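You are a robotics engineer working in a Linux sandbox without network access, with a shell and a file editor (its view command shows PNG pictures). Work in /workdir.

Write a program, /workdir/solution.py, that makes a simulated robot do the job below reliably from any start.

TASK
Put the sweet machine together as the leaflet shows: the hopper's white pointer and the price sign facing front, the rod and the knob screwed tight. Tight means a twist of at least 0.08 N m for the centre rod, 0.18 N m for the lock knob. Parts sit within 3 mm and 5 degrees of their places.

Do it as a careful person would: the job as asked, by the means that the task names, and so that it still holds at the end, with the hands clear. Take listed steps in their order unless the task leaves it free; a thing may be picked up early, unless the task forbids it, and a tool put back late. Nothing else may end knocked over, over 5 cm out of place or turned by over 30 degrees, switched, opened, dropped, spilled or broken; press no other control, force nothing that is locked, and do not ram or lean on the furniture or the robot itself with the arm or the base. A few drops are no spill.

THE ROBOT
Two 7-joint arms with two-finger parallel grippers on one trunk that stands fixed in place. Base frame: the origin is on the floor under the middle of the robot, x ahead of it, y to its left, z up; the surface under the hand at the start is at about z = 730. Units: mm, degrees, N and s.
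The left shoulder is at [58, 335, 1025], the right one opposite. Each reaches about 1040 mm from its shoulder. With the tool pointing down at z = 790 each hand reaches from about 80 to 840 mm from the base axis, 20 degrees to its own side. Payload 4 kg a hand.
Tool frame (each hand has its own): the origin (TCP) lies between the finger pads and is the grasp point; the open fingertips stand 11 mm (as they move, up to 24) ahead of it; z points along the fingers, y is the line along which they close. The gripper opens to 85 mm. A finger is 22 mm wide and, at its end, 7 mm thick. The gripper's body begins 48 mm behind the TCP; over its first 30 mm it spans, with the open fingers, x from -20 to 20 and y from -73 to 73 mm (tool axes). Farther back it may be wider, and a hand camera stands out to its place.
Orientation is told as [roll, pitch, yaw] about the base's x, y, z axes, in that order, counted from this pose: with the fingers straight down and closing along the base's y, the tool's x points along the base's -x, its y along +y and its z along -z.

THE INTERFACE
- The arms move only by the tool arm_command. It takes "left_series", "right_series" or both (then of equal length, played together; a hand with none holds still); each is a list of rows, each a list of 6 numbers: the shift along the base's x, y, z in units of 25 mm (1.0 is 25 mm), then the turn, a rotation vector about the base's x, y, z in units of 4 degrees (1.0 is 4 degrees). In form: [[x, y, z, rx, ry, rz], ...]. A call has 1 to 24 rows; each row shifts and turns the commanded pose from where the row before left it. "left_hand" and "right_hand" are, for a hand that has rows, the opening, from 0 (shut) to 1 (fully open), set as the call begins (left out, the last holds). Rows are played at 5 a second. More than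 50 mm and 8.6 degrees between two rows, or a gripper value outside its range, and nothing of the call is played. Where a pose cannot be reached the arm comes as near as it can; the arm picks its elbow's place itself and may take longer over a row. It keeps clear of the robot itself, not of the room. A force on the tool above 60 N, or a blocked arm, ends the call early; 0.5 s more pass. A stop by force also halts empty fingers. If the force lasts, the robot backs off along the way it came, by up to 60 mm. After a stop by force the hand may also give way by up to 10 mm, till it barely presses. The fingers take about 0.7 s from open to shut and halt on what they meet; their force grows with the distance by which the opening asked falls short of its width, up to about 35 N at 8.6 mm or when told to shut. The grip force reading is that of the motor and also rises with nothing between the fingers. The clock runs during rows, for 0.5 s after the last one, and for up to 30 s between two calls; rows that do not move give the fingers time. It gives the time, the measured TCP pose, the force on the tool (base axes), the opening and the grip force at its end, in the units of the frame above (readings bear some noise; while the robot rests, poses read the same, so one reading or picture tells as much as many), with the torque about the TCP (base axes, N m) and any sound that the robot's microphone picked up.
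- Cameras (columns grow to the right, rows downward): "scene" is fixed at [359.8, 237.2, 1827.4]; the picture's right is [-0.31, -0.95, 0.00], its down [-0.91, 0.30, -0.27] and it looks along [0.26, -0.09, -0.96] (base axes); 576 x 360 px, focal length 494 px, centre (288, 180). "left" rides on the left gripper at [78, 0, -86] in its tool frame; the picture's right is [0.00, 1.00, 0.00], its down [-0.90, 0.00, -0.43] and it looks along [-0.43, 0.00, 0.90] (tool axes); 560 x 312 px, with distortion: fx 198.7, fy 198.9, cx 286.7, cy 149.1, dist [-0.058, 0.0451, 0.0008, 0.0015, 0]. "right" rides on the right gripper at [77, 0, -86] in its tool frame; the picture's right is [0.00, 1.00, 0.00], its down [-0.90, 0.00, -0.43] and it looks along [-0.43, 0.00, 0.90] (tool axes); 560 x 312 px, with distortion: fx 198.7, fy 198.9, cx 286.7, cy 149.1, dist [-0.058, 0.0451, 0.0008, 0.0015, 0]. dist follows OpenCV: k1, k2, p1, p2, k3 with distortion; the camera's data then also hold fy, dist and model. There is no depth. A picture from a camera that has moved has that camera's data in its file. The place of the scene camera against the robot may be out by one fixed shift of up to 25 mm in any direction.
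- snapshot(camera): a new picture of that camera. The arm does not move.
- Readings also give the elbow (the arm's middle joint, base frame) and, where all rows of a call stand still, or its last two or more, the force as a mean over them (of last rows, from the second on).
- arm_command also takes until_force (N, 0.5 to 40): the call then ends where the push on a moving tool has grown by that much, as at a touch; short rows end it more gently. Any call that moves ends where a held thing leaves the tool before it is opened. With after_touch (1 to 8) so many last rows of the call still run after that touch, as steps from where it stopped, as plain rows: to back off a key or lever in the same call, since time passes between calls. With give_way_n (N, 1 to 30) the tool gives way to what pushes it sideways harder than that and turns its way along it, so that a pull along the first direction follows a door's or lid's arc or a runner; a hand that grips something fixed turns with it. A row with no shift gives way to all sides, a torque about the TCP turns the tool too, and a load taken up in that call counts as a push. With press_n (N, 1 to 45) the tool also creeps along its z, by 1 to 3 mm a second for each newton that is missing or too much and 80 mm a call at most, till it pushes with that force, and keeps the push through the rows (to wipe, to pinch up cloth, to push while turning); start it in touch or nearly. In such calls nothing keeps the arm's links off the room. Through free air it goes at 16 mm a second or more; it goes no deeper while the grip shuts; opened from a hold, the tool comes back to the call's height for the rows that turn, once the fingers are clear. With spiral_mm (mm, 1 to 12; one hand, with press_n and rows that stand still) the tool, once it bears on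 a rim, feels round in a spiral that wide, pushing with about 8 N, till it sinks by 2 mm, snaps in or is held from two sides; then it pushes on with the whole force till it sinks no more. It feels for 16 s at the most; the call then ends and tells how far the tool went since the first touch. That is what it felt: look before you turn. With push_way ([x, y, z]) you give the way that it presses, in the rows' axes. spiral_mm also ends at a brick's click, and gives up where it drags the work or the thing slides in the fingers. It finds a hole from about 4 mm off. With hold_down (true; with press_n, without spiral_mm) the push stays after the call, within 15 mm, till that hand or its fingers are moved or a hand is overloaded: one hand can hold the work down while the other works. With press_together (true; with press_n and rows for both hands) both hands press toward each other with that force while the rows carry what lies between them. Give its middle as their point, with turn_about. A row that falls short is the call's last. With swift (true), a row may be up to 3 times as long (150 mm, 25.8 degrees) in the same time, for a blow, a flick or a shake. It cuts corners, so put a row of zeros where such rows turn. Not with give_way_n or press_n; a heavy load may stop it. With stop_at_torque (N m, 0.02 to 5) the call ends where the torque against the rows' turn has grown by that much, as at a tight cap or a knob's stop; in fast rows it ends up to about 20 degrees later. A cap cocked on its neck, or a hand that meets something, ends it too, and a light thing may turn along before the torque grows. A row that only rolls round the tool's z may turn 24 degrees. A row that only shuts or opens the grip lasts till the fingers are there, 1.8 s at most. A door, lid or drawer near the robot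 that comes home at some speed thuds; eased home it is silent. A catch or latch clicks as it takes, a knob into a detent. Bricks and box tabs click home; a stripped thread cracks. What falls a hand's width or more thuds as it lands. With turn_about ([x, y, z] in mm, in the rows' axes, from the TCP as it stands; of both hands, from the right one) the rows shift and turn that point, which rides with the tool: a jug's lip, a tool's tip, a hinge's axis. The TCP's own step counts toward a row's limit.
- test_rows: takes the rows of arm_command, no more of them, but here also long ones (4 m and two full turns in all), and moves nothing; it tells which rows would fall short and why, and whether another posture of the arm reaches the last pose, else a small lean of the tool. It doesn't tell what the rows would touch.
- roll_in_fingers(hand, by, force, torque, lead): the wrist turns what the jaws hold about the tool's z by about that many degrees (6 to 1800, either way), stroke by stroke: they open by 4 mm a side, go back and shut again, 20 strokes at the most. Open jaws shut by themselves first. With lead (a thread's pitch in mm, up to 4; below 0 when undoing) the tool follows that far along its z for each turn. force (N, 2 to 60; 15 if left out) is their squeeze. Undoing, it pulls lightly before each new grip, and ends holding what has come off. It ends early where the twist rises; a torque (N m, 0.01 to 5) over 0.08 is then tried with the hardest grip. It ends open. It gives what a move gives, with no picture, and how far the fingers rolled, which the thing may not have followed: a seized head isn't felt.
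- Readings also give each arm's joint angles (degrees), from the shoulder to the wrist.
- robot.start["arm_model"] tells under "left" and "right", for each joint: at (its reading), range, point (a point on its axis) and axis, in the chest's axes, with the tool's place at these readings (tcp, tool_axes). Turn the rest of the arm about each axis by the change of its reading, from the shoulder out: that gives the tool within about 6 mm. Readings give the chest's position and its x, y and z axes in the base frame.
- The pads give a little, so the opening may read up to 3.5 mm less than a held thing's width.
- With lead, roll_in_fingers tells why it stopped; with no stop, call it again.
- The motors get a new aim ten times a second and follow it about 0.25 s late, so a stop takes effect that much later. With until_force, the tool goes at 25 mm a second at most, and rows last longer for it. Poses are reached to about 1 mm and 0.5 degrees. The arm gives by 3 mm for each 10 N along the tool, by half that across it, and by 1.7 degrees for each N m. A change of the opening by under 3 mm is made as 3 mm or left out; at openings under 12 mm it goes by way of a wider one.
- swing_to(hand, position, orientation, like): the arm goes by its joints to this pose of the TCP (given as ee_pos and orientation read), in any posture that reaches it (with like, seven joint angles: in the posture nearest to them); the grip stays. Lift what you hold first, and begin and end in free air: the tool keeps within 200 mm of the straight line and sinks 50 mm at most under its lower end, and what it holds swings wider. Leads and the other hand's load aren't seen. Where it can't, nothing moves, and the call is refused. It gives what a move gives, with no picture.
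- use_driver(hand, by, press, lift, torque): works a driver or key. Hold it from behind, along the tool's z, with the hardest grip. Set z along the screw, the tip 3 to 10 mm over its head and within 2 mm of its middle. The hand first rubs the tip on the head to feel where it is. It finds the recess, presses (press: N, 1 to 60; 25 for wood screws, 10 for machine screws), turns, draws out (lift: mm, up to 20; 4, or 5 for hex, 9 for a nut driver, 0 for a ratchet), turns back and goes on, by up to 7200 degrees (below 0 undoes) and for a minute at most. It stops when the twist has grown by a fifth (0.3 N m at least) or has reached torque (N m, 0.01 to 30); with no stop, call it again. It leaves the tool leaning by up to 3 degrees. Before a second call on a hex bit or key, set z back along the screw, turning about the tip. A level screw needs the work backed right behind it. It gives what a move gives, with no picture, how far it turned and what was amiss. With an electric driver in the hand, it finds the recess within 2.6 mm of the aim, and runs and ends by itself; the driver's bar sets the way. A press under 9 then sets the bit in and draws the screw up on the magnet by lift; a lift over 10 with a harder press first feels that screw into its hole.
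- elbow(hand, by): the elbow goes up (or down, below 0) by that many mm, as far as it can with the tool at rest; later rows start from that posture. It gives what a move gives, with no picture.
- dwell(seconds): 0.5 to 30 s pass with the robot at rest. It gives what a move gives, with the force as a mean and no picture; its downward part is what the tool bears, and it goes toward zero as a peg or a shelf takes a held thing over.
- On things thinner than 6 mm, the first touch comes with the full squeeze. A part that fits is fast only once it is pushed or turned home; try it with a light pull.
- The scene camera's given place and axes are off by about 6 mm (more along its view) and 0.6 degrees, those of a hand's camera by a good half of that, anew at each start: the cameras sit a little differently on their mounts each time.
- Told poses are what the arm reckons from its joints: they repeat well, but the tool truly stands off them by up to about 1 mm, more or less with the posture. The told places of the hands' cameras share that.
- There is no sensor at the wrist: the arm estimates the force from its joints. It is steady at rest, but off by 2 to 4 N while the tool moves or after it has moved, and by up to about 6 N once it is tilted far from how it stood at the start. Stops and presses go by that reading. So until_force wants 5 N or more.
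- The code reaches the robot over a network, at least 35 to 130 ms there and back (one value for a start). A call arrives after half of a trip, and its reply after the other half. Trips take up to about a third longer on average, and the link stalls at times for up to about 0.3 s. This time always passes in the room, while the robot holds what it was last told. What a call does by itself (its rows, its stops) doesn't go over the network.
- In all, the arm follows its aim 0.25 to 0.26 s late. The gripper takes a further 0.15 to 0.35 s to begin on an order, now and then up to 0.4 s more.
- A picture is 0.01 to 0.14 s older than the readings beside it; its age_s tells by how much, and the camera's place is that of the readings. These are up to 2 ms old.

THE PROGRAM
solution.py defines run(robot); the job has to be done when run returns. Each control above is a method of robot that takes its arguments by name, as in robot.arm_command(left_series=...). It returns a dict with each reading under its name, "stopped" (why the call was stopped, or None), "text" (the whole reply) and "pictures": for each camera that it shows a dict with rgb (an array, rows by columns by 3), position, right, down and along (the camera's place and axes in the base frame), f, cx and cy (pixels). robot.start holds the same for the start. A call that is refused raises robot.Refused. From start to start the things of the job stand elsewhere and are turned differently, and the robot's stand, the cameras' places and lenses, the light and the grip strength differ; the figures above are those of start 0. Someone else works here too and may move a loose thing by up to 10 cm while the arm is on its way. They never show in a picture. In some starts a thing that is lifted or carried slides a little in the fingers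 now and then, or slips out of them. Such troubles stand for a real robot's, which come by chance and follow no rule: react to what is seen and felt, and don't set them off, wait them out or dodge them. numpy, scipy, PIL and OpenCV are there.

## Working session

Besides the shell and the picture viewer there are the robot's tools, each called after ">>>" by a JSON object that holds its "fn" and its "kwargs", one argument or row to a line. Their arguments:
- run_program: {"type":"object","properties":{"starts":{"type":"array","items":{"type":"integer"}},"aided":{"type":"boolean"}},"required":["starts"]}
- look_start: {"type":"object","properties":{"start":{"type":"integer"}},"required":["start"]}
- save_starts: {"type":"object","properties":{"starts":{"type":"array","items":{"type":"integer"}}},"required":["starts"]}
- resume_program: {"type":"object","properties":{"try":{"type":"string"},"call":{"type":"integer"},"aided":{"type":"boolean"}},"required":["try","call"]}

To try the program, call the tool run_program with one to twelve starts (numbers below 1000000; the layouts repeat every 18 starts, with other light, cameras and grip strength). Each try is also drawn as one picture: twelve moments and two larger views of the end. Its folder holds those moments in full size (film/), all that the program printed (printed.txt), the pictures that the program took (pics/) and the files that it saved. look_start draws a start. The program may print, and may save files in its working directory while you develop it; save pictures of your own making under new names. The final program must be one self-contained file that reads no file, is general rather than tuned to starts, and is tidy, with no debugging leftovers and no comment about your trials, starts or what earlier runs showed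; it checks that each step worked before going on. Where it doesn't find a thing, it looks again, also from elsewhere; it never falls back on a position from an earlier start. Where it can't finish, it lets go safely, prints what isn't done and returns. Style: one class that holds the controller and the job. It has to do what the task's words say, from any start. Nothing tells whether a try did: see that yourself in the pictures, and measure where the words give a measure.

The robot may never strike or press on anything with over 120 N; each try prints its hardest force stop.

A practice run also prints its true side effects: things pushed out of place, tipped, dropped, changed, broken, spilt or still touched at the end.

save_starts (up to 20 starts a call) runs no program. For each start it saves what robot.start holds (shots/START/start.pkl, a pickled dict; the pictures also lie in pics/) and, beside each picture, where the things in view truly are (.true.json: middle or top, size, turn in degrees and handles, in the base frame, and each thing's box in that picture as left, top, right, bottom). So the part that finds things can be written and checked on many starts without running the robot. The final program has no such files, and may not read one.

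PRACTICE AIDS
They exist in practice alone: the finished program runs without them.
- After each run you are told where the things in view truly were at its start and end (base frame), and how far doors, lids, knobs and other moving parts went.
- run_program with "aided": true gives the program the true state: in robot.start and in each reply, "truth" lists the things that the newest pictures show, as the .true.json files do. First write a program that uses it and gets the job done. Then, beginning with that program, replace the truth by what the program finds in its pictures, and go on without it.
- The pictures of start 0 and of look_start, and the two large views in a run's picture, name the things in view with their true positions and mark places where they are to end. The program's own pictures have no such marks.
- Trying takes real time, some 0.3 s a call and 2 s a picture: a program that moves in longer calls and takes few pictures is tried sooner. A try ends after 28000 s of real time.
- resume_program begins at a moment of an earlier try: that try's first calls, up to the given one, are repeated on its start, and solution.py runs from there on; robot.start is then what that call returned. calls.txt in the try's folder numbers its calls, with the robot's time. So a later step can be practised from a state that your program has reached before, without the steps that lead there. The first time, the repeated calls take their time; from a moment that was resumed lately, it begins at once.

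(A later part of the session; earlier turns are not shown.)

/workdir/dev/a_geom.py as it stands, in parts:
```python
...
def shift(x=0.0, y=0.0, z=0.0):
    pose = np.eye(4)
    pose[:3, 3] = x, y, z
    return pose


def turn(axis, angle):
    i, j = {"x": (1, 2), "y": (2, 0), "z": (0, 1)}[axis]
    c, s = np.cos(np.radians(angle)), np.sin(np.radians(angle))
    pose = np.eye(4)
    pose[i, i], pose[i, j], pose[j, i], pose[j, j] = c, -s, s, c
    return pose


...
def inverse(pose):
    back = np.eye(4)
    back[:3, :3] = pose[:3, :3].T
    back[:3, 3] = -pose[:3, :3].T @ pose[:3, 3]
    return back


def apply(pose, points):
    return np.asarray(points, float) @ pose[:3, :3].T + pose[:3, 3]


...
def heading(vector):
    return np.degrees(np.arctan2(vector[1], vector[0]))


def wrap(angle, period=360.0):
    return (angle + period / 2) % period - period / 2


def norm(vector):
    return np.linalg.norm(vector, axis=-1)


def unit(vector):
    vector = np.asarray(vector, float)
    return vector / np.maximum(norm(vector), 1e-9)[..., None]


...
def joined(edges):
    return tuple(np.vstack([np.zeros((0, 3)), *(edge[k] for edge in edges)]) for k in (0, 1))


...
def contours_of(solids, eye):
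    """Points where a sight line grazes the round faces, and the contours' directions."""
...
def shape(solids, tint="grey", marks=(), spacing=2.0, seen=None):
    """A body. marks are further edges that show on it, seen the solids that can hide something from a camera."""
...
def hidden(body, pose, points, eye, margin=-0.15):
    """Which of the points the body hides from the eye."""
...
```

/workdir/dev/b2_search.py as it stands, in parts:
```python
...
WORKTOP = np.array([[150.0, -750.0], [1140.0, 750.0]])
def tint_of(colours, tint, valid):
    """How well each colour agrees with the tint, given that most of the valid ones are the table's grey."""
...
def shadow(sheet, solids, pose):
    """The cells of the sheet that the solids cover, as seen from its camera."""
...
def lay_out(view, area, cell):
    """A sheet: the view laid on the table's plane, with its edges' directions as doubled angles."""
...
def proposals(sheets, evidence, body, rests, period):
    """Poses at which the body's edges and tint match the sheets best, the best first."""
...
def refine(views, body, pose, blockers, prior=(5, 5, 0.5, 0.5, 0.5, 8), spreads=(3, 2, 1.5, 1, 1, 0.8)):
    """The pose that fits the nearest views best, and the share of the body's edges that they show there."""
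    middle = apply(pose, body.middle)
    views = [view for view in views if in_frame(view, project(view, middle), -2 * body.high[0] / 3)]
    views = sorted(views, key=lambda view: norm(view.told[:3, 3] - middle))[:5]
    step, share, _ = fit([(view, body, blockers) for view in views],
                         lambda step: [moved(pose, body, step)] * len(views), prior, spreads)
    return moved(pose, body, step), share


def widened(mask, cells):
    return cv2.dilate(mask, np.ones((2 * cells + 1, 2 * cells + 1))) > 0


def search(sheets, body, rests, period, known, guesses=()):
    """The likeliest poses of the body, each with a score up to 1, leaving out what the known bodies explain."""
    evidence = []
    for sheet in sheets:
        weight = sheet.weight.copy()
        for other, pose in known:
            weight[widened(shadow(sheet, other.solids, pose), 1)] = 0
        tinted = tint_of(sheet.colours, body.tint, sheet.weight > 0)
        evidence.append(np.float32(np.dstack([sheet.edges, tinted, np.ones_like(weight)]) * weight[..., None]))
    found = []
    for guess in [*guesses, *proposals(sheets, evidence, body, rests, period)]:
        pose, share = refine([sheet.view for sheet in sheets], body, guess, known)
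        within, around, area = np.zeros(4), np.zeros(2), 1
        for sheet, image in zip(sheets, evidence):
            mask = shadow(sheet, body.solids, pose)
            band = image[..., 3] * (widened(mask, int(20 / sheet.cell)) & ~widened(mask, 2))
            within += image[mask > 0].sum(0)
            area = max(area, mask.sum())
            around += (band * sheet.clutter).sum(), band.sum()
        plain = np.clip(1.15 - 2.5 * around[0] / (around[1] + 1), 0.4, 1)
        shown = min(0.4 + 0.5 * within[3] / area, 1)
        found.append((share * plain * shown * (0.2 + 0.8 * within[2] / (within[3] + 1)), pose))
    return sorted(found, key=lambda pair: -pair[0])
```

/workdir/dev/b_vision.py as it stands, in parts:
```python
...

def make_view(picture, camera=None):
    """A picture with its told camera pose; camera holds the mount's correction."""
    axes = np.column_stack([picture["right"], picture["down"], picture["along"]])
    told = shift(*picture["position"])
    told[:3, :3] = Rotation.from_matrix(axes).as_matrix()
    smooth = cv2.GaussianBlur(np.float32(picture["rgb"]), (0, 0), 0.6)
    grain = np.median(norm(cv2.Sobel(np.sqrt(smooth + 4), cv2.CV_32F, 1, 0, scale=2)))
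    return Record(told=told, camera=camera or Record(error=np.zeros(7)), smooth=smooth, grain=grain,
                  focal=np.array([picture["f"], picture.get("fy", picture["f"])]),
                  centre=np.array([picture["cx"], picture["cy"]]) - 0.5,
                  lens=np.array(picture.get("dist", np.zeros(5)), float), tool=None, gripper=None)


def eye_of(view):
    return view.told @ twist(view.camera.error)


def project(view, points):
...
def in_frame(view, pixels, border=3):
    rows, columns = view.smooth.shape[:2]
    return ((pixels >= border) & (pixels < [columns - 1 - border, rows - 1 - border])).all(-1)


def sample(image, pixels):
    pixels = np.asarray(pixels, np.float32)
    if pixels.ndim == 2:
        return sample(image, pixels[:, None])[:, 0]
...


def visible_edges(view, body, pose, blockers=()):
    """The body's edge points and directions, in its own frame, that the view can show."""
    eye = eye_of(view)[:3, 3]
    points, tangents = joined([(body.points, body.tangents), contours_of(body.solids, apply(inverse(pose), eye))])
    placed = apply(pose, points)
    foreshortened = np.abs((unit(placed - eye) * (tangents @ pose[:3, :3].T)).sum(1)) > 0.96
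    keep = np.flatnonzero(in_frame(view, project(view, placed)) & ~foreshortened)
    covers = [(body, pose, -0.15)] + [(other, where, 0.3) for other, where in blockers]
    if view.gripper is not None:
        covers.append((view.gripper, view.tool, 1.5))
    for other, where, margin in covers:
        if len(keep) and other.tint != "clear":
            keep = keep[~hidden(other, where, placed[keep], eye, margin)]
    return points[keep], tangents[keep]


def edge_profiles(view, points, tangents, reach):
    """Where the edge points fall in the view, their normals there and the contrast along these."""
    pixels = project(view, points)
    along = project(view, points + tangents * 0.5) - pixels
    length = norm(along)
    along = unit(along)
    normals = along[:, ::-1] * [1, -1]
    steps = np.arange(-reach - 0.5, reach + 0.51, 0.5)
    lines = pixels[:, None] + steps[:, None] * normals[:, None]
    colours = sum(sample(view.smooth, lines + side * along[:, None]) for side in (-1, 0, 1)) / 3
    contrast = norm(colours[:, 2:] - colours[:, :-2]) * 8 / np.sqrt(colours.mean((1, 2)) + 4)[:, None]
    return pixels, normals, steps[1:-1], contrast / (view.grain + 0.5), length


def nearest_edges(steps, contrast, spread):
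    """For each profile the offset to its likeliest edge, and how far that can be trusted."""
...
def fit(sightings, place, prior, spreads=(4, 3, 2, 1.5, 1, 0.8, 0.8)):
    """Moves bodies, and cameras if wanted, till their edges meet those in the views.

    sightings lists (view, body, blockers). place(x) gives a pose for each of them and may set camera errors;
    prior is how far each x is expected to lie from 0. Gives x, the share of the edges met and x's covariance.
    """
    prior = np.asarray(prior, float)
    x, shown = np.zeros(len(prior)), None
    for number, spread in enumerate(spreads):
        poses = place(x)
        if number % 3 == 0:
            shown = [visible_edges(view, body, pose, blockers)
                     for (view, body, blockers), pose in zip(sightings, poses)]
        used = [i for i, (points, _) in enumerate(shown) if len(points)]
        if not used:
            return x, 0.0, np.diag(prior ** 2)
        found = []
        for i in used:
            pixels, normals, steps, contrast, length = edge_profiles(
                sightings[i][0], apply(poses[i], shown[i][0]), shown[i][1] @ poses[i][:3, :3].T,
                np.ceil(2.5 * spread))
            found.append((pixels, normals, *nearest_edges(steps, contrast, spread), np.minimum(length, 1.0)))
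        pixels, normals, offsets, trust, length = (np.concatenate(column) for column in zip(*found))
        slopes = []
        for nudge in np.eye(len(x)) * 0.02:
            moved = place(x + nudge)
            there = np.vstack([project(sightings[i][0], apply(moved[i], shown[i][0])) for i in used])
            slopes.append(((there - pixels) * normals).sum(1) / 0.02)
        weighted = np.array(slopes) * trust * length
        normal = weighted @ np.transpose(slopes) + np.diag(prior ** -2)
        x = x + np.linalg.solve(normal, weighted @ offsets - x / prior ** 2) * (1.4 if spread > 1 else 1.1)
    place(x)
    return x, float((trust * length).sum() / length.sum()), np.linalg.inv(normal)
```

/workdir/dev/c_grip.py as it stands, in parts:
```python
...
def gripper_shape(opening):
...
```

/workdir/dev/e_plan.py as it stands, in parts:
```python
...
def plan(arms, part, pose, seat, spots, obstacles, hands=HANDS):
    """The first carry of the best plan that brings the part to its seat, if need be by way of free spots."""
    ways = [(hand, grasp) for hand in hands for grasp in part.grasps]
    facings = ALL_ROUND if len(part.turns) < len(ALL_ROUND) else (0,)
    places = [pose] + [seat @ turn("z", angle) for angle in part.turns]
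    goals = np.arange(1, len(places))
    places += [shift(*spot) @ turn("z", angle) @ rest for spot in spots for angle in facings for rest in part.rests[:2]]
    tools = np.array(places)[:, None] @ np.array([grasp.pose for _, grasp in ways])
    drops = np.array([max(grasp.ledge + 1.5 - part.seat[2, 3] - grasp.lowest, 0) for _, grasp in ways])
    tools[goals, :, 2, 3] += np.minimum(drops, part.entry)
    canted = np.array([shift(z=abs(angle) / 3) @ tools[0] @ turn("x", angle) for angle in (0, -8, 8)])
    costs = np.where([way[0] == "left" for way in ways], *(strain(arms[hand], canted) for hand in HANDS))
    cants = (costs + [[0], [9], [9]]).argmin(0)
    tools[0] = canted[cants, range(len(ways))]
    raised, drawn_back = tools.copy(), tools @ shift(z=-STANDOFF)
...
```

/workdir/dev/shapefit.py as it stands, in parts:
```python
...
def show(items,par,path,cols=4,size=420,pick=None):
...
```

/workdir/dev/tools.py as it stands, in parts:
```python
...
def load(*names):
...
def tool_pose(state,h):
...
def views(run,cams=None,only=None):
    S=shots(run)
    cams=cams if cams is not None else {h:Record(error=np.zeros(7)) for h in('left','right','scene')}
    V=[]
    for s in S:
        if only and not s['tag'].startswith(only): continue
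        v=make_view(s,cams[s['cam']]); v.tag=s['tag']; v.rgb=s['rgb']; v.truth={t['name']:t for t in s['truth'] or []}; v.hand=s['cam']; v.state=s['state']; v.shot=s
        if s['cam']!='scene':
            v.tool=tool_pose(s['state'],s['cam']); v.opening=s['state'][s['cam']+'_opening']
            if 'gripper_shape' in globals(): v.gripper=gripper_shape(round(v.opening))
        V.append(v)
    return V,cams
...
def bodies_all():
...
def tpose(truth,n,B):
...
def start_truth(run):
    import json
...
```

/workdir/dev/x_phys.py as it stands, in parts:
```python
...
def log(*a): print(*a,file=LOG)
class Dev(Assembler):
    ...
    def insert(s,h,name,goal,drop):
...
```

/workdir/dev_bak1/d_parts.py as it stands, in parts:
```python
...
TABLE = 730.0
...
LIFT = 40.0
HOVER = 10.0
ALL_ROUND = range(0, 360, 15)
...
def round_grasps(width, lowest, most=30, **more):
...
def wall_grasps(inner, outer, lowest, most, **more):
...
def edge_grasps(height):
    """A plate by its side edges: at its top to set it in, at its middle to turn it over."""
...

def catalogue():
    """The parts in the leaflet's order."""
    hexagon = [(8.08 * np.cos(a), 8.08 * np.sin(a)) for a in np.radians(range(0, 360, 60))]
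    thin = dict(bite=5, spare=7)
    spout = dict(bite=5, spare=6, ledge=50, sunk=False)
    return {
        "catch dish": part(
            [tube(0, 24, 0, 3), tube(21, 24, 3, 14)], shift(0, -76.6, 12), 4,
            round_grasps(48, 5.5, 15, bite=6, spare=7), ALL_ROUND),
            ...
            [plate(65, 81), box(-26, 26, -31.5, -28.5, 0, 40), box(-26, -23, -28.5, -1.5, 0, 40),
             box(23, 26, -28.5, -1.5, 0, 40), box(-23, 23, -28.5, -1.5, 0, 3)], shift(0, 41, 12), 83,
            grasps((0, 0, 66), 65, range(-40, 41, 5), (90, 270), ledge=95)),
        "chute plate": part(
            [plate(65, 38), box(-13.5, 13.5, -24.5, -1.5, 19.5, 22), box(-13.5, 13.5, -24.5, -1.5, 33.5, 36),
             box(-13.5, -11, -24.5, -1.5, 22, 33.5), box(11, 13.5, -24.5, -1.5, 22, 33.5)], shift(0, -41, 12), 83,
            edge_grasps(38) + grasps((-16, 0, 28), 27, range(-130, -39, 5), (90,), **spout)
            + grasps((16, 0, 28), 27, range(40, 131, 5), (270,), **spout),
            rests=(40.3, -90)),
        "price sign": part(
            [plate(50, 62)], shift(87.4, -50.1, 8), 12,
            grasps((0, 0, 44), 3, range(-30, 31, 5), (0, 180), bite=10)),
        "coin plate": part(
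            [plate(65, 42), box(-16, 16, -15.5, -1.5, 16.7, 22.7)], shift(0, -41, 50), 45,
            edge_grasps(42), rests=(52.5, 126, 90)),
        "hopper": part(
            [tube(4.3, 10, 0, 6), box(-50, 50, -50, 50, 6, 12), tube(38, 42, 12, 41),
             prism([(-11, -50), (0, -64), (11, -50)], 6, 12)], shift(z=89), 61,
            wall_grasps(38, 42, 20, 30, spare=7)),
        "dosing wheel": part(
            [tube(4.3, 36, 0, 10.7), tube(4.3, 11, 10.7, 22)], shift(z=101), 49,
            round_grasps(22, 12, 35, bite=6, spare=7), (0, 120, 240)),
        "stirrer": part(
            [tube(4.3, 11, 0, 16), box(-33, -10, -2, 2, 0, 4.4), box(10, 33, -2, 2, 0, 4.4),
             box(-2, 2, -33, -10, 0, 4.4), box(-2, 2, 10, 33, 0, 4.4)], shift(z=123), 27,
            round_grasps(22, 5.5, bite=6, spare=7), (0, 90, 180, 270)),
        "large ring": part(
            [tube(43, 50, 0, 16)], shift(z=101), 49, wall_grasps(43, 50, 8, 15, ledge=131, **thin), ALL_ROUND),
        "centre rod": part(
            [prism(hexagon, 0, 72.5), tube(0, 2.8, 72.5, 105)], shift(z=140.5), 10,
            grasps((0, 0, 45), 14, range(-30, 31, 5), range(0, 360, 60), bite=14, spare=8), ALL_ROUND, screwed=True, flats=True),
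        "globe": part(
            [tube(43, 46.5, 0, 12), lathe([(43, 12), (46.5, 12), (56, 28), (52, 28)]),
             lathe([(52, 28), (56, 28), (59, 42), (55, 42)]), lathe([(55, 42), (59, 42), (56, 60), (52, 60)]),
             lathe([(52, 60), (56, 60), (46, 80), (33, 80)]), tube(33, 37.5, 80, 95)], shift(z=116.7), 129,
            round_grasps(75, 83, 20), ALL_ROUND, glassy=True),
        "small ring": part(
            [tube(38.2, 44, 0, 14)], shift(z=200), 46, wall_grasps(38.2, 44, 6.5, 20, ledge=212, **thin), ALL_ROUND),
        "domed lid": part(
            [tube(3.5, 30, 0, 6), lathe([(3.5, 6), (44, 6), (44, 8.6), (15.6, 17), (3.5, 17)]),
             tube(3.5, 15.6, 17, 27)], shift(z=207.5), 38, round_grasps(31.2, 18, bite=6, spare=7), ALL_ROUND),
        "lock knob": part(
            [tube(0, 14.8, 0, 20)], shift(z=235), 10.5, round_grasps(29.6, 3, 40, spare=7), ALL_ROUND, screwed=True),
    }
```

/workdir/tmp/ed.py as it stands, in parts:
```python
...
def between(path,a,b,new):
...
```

View /workdir/tmp/m.png

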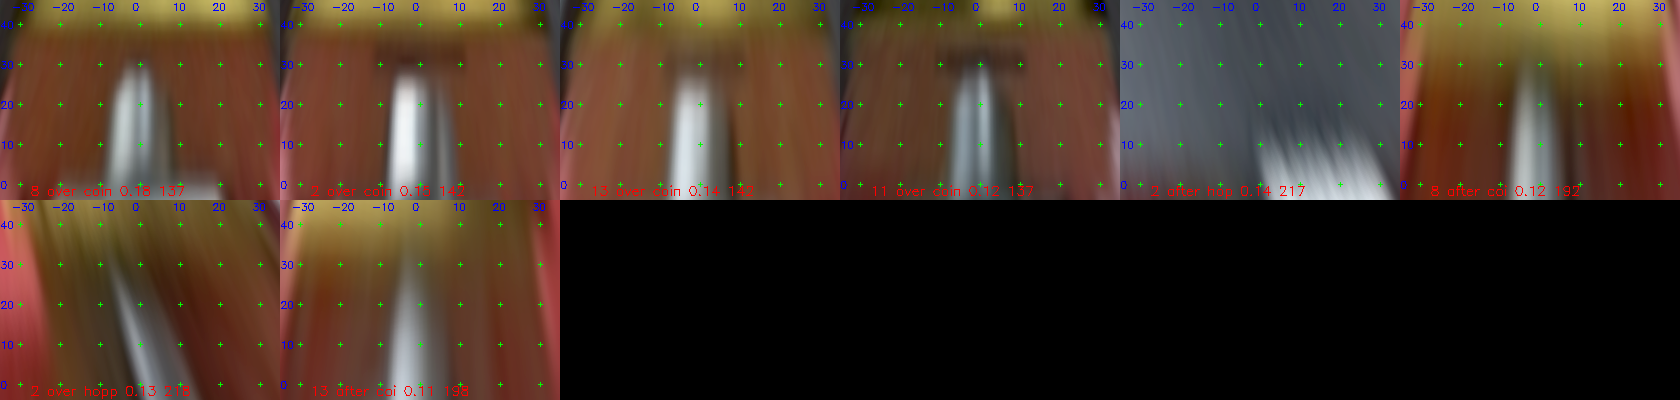

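```bash
cd /workdir; export OMP_NUM_THREADS=1
python - <<'E'
import sys; sys.path.insert(0,'tmp'); from ed import *
# ---- vision
p='dev/b_vision.py'
between(p,'def visible_edges','def edge_profiles','''def in_sight(view, points, body, pose, blockers):
    """The numbers of those points on the body that the view shows."""
    keep = np.flatnonzero(in_frame(view, project(view, points)))
    covers = [(body, pose, -0.15), (view.gripper, view.tool, 1.5)] + [(other, where, 0.3) for other, where in blockers]
    for other, where, margin in covers:
        if len(keep) and other.tint != "clear":
            keep = keep[~hidden(other, where, points[keep], eye_of(view)[:3, 3], margin)]
    return keep


def visible_edges(view, body, pose, blockers=()):
    """The body's edge points and directions, in its own frame, that the view can show."""
    eye = apply(inverse(pose), eye_of(view)[:3, 3])
    points, tangents = joined([(body.points, body.tangents), contours_of(body.solids, eye)])
    keep = np.flatnonzero(np.abs((unit(points - eye) * tangents).sum(1)) < 0.96)
    keep = keep[in_sight(view, apply(pose, points[keep]), body, pose, blockers)]
    return points[keep], tangents[keep]


def badge_shown(views, part, pose, blockers):
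    """Above 0 if the part's badge stands out from both its sides at this pose, below 0 if not, 0 if out of sight."""
    lines = apply(pose, part.badge.lines)
    total, weight = 0.0, 0.3
    for view in views:
        shown = functools.reduce(np.intersect1d, (in_sight(view, line, part.body, pose, blockers) for line in lines))
        pixels = project(view, lines[:, shown])
        if len(shown) < 4:
            continue
        along = unit(pixels[1, -1] - pixels[1, 0])
        width = abs((pixels[2, 0] - pixels[0, 0]) @ (along[::-1] * [1, -1]))
        ridges = []
        for nudge in (-0.2, -0.1, 0, 0.1, 0.2):
            light = sample(view.smooth, pixels + nudge * (pixels[2] - pixels[0]))[..., 0].mean(1) + 5
            ridges.append((part.badge.sign * np.log(light[1] / light[::2])).min())
        trust = np.clip((width - 2) / 4, 0, 1) * len(shown) / lines.shape[1]
        total, weight = total + trust * np.clip(max(ridges) - 0.08, -0.08, 0.2), weight + trust
    return total / weight


''')
sub(p,'''found.append((pixels, normals, *nearest_edges(steps, contrast, spread), np.minimum(length, 1.0)))
        pixels, normals, offsets, trust, length = (np.concatenate(column) for column in zip(*found))''',
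'''offsets, trust = nearest_edges(steps, contrast, spread)
            length = np.minimum(length, 1.0)
            found.append((pixels, normals, offsets, trust, length, trust * length * 40 / (trust @ length + 40)))
        pixels, normals, offsets, trust, length, weights = (np.concatenate(column) for column in zip(*found))''')
sub(p,'weighted = np.array(slopes) * trust * length','weighted = np.array(slopes) * weights')
sub(p,'return x, 0.0, np.diag(prior ** 2)','return x, 0.0')
sub(p,'return x, float((trust * length).sum() / length.sum()), np.linalg.inv(normal)','return x, float(trust @ length / length.sum())')
sub(p,"Gives x, the share of the edges met and x's covariance.","Gives x and the share of the edges met.")
sub(p,'def make_view(picture, camera=None):\n    """A picture with its told camera pose; camera holds the mount\'s correction."""','def make_view(picture, camera, tool, opening):\n    """A hand\'s picture with its told camera pose; camera holds the mount\'s correction."""')
sub(p,'camera=camera or Record(error=np.zeros(7))','camera=camera')
sub(p,'tool=None, gripper=None)','tool=tool,\n                  gripper=gripper_shape(round(opening)))')
s=open(p).read().rstrip()+'\n'; open(p,'w').write(s)
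p='dev/b2_search.py'
sub(p,'step, share, _ = fit(','step, share = fit(')
between(p,'def search(sheets',None,'''def search(sheets, body, rests, period, known, guesses=()):
    """The likeliest poses of the body, each with a score up to 1, leaving out what the known bodies explain."""
    whole, unexplained = [], []
    for sheet in sheets:
        tinted = tint_of(sheet.colours, body.tint, sheet.weight > 0)
        whole.append(np.float32(np.dstack([sheet.edges, tinted, np.ones_like(tinted)]) * sheet.weight[..., None]))
        covered = sum(shadow(sheet, other.solids, pose) for other, pose in known) + np.zeros_like(tinted)
        unexplained.append(whole[-1] * ~widened(covered, 1)[..., None])
    found = []
    for number, guess in enumerate([*guesses, *proposals(sheets, unexplained, body, rests, period)]):
        pose, share = refine([sheet.view for sheet in sheets], body, guess, known)
        within, around, area = np.zeros(4), np.zeros(2), 1
        for sheet, image, rest in zip(sheets, whole if number < len(guesses) else unexplained, unexplained):
            mask = shadow(sheet, body.solids, pose)
            band = rest[..., 3] * (widened(mask, int(20 / sheet.cell)) & ~widened(mask, 2))
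            within += image[mask > 0].sum(0)
            area = max(area, mask.sum())
            around += (band * sheet.clutter).sum(), band.sum()
        plain = np.clip(1.15 - 2.5 * around[0] / (around[1] + 1), 0.4, 1)
        shown = min(0.4 + 0.5 * within[3] / area, 1)
        found.append((share * plain * shown * (0.2 + 0.8 * within[2] / (within[3] + 1)), pose))
    return sorted(found, key=lambda pair: -pair[0])
''')
s=open(p).read().lstrip('\n'); open(p,'w').write('\n\n'+s)
# ---- parts
p='dev/d_parts.py'
sub(p,'HOVER = 10.0','HOVER = 15.0')
between(p,'def part(body','def catalogue','''def badge(start, end, across, sign, twins):
    """A stripe, lighter (1) or darker (-1) than its sides, that tells a part from its turned twins."""
    line = np.linspace(start, end, 12)
    return Record(lines=np.array([line - across, line, line + across]), sign=sign, twins=[np.eye(4), *twins])


def end_over_end(height):
    return shift(z=height) @ turn("y", 180)


def part(body, seat, entry, holds, turns=(0,), rests=(0,), stands=None, **more):
    """seat is its place in the base's frame; entry how far over that it first meets the machine.

    turns are the turns about z that are as good as the seat, rests the tilts about x at which it may be found
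    on the table, stands those at which it can be put down, berths its places in the block's frame.
    A slim part needs a second camera to tell how it lies in the fingers.
    """
    def lying(tilt):
        tilted = turn("x", tilt) @ shift(*-body.middle)
        return shift(z=TABLE + 0.3 - apply(tilted, body.corners)[:, 2].min()) @ tilted

    traits = dict(screwed=False, flats=False, slim=False, badge=None, berths=()) | more
    return Record(body=body, seat=seat, entry=entry, grasps=holds, turns=turns, rests=[lying(tilt) for tilt in rests],
                  stands=[lying(tilt) for tilt in stands or rests[:1]], **traits)


''')
sub(p,'rests=(40.3, -90)),','rests=(40.3, -90), stands=(40.3, -90), slim=True),')
sub(p,'''range(-30, 31, 5), (0, 180), bite=10)),''','''range(-30, 31, 5), (0, 180), bite=10), rests=(90,), slim=True,
            berths=[shift(0, y, 7) for y in (20, -29.5, -79.8)],
            badge=badge((-18, -1.6, 53), (18, -1.6, 53), (0, 0, 7), 1,
                        [turn("z", 180), end_over_end(62), end_over_end(62) @ turn("z", 180)])),''')
sub(p,'edge_grasps(42), rests=(52.5, 126, 90)),','''edge_grasps(42), rests=(126, 90), stands=(52.5, 126), slim=True,
            badge=badge((-9, -1.6, 31.5), (9, -1.6, 31.5), (0, 0, 4.5), -1, [end_over_end(42)])),''')
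sub(p,'wall_grasps(38, 42, 20, 30, spare=7)),','''wall_grasps(38, 42, 20, 30, spare=7),
            badge=badge((0, -53, 12), (0, -58, 12), (14, 0, 0), 1, [turn("z", angle) for angle in (90, 180, 270)])),''')
sub(p,'screwed=True, flats=True),','rests=(90,), screwed=True, flats=True, slim=True, berths=[shift(0, 73.3, 7)]),')
sub(p,'''shift(z=235), 10.5, round_grasps(29.6, 3, 40, spare=7), ALL_ROUND,
            screwed=True),''','''shift(z=235), 10.5,
            round_grasps(29.6, 3, 40, spare=7), ALL_ROUND, screwed=True),''')
sub('dev/e_plan.py','for rest in part.rests[:2]]','for rest in part.stands]')
p='dev/tools.py'
sub(p,"v=make_view(s,cams[s['cam']]);","v=make_view(s,cams[s['cam']],tool_pose(s['state'],s['cam']),s['state'][s['cam']+'_opening']);")
E
cat > tmp/b1.py <<'E'
import sys,time; sys.path.insert(0,'dev'); import tools; tools.load('b2_search','c_grip','d_parts','e_plan'); from tools import *
P,B=bodies_all(); R=pickle.load(open('tmp/bundle.pkl','rb')); B['leaflet']=leaflet_shape()
for run in eval(sys.argv[1]):
    V,cams=views(run,only=('survey','start')); T=start_truth(run)
    for h in('left','right'): cams[h].error=R[run]['cams'][h]
    sheets=[lay_out(v,WORKTOP,3.) for v in V]
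    poses={n:tpose(T,n,B) for n in B if n not in('leaflet','price sign','centre rod')}
    for n in('block','hopper'): poses[n]=refine(V,B[n],poses[n],())[0]
    out=run[9:]
    for n in('centre rod','price sign'):
        known=[(B[m],q) for m,q in poses.items()]
        F=search(sheets,B[n],P[n].rests,360,known,[poses['block']@q for q in P[n].berths]); sc,pose=F[0]; poses[n]=pose
        other=max([s for s,p in F if norm(apply(p,B[n].middle)-apply(pose,B[n].middle))>15]+[0])
        out+=f" | {n} {sc:.2f}/{other:.2f} {apply(pose,B[n].middle)-T[n]['centre']} {wrap(heading(pose[:2,0])-T[n]['yaw']):.0f}"
    for n in('price sign','hopper'):
        known=[(B[m],q) for m,q in poses.items() if m!=n]
        out+=' '+str(np.round([badge_shown(V,P[n],poses[n]@t,known) for t in P[n].badge.twins],2))
    print(out,flush=True)
E
(python tmp/b1.py "RUNS16[:6]" > tmp/a.txt 2>&1 &  python tmp/b1.py "RUNS16[6:]" > tmp/b.txt 2>&1; wait); cat tmp/a.txt tmp/b.txt
```

```text
0 | centre rod 0.38/0.38 [ 220.82 -114.53  -51.86] 20 | price sign 0.45/0.35 [-0.16  0.   -0.36] -0 [-0.02  0.    0.    0.  ] [ 0.   -0.03 -0.06 -0.07]
2 | centre rod 0.45/0.37 [ 0.15  0.85 -0.45] -3 | price sign 0.47/0.33 [-0.23  1.39 -0.74] -0 [ 0.   -0.06  0.    0.  ] [ 0.18 -0.06 -0.07 -0.07]
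3 | centre rod 0.40/0.35 [-0.97 -1.57  0.01] 5 | price sign 0.50/0.36 [-1.74 -0.96 -0.37] 1 [0.09 0.   0.   0.  ] [ 0.17 -0.06 -0.07 -0.07]
4 | centre rod 0.43/0.39 [-0.06 -0.54 -0.03] 7 | price sign 0.47/0.35 [-0.64  0.11 -0.32] -0 [-0.01 -0.05  0.    0.  ] [ 0.17 -0.08 -0.07 -0.07]
5 | centre rod 0.48/0.37 [-0.32  0.09 -0.07] -9 | price sign 0.45/0.44 [-0.7   0.29 -0.11] 0 [-0.01 -0.01  0.    0.  ] [ 0.19 -0.06 -0.07 -0.07]
7 | centre rod 0.57/0.53 [ 0.92 -0.08  0.07] -6 | price sign 0.38/0.10 [ 0.48 -0.09 -0.41] -1 [-0.   -0.04  0.    0.  ] [ 0.19 -0.07 -0.07 -0.07]
8 | centre rod 0.50/0.35 [ 0.35 -0.4  -0.16] 2 | price sign 0.44/0.08 [-0.56  0.01 -0.43] -1 [ 0.   -0.04  0.    0.  ] [ 0.15 -0.06 -0.06 -0.07]
9 | centre rod 0.35/0.32 [0.32 0.73 0.11] -9 | price sign 0.43/0.34 [-0.5   0.74 -0.23] 1 [0.03 0.   0.   0.  ] [ 0.09 -0.07 -0.07 -0.05]
11 | centre rod 0.53/0.36 [-0.2  -0.69 -0.02] -1 | price sign 0.42/0.10 [ 0.14 -0.27 -0.28] 0 [ 0.   -0.05  0.    0.  ] [ 0.19 -0.07 -0.06 -0.06]
13 | centre rod 0.56/0.34 [ 0.45 -0.32  0.2 ] -5 | price sign 0.43/0.28 [ 0.11 -0.56 -0.15] 1 [-0.04 -0.03  0.    0.  ] [ 0.19 -0.07 -0.07 -0.07]
16 | centre rod 0.42/0.33 [-0.77 -0.47 -0.21] 0 | price sign 0.40/0.32 [-0.74  0.33 -0.53] 1 [-0.01  0.    0.    0.  ] [ 0.19 -0.07 -0.07 -0.05]
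17 | centre rod 0.47/0.37 [-0.73  0.57 -0.23] -6 | price sign 0.47/0.30 [-1.22 -0.47 -0.44] -0 [-0.02 -0.05  0.    0.  ] [ 0.19 -0.07 -0.05 -0.07]
```

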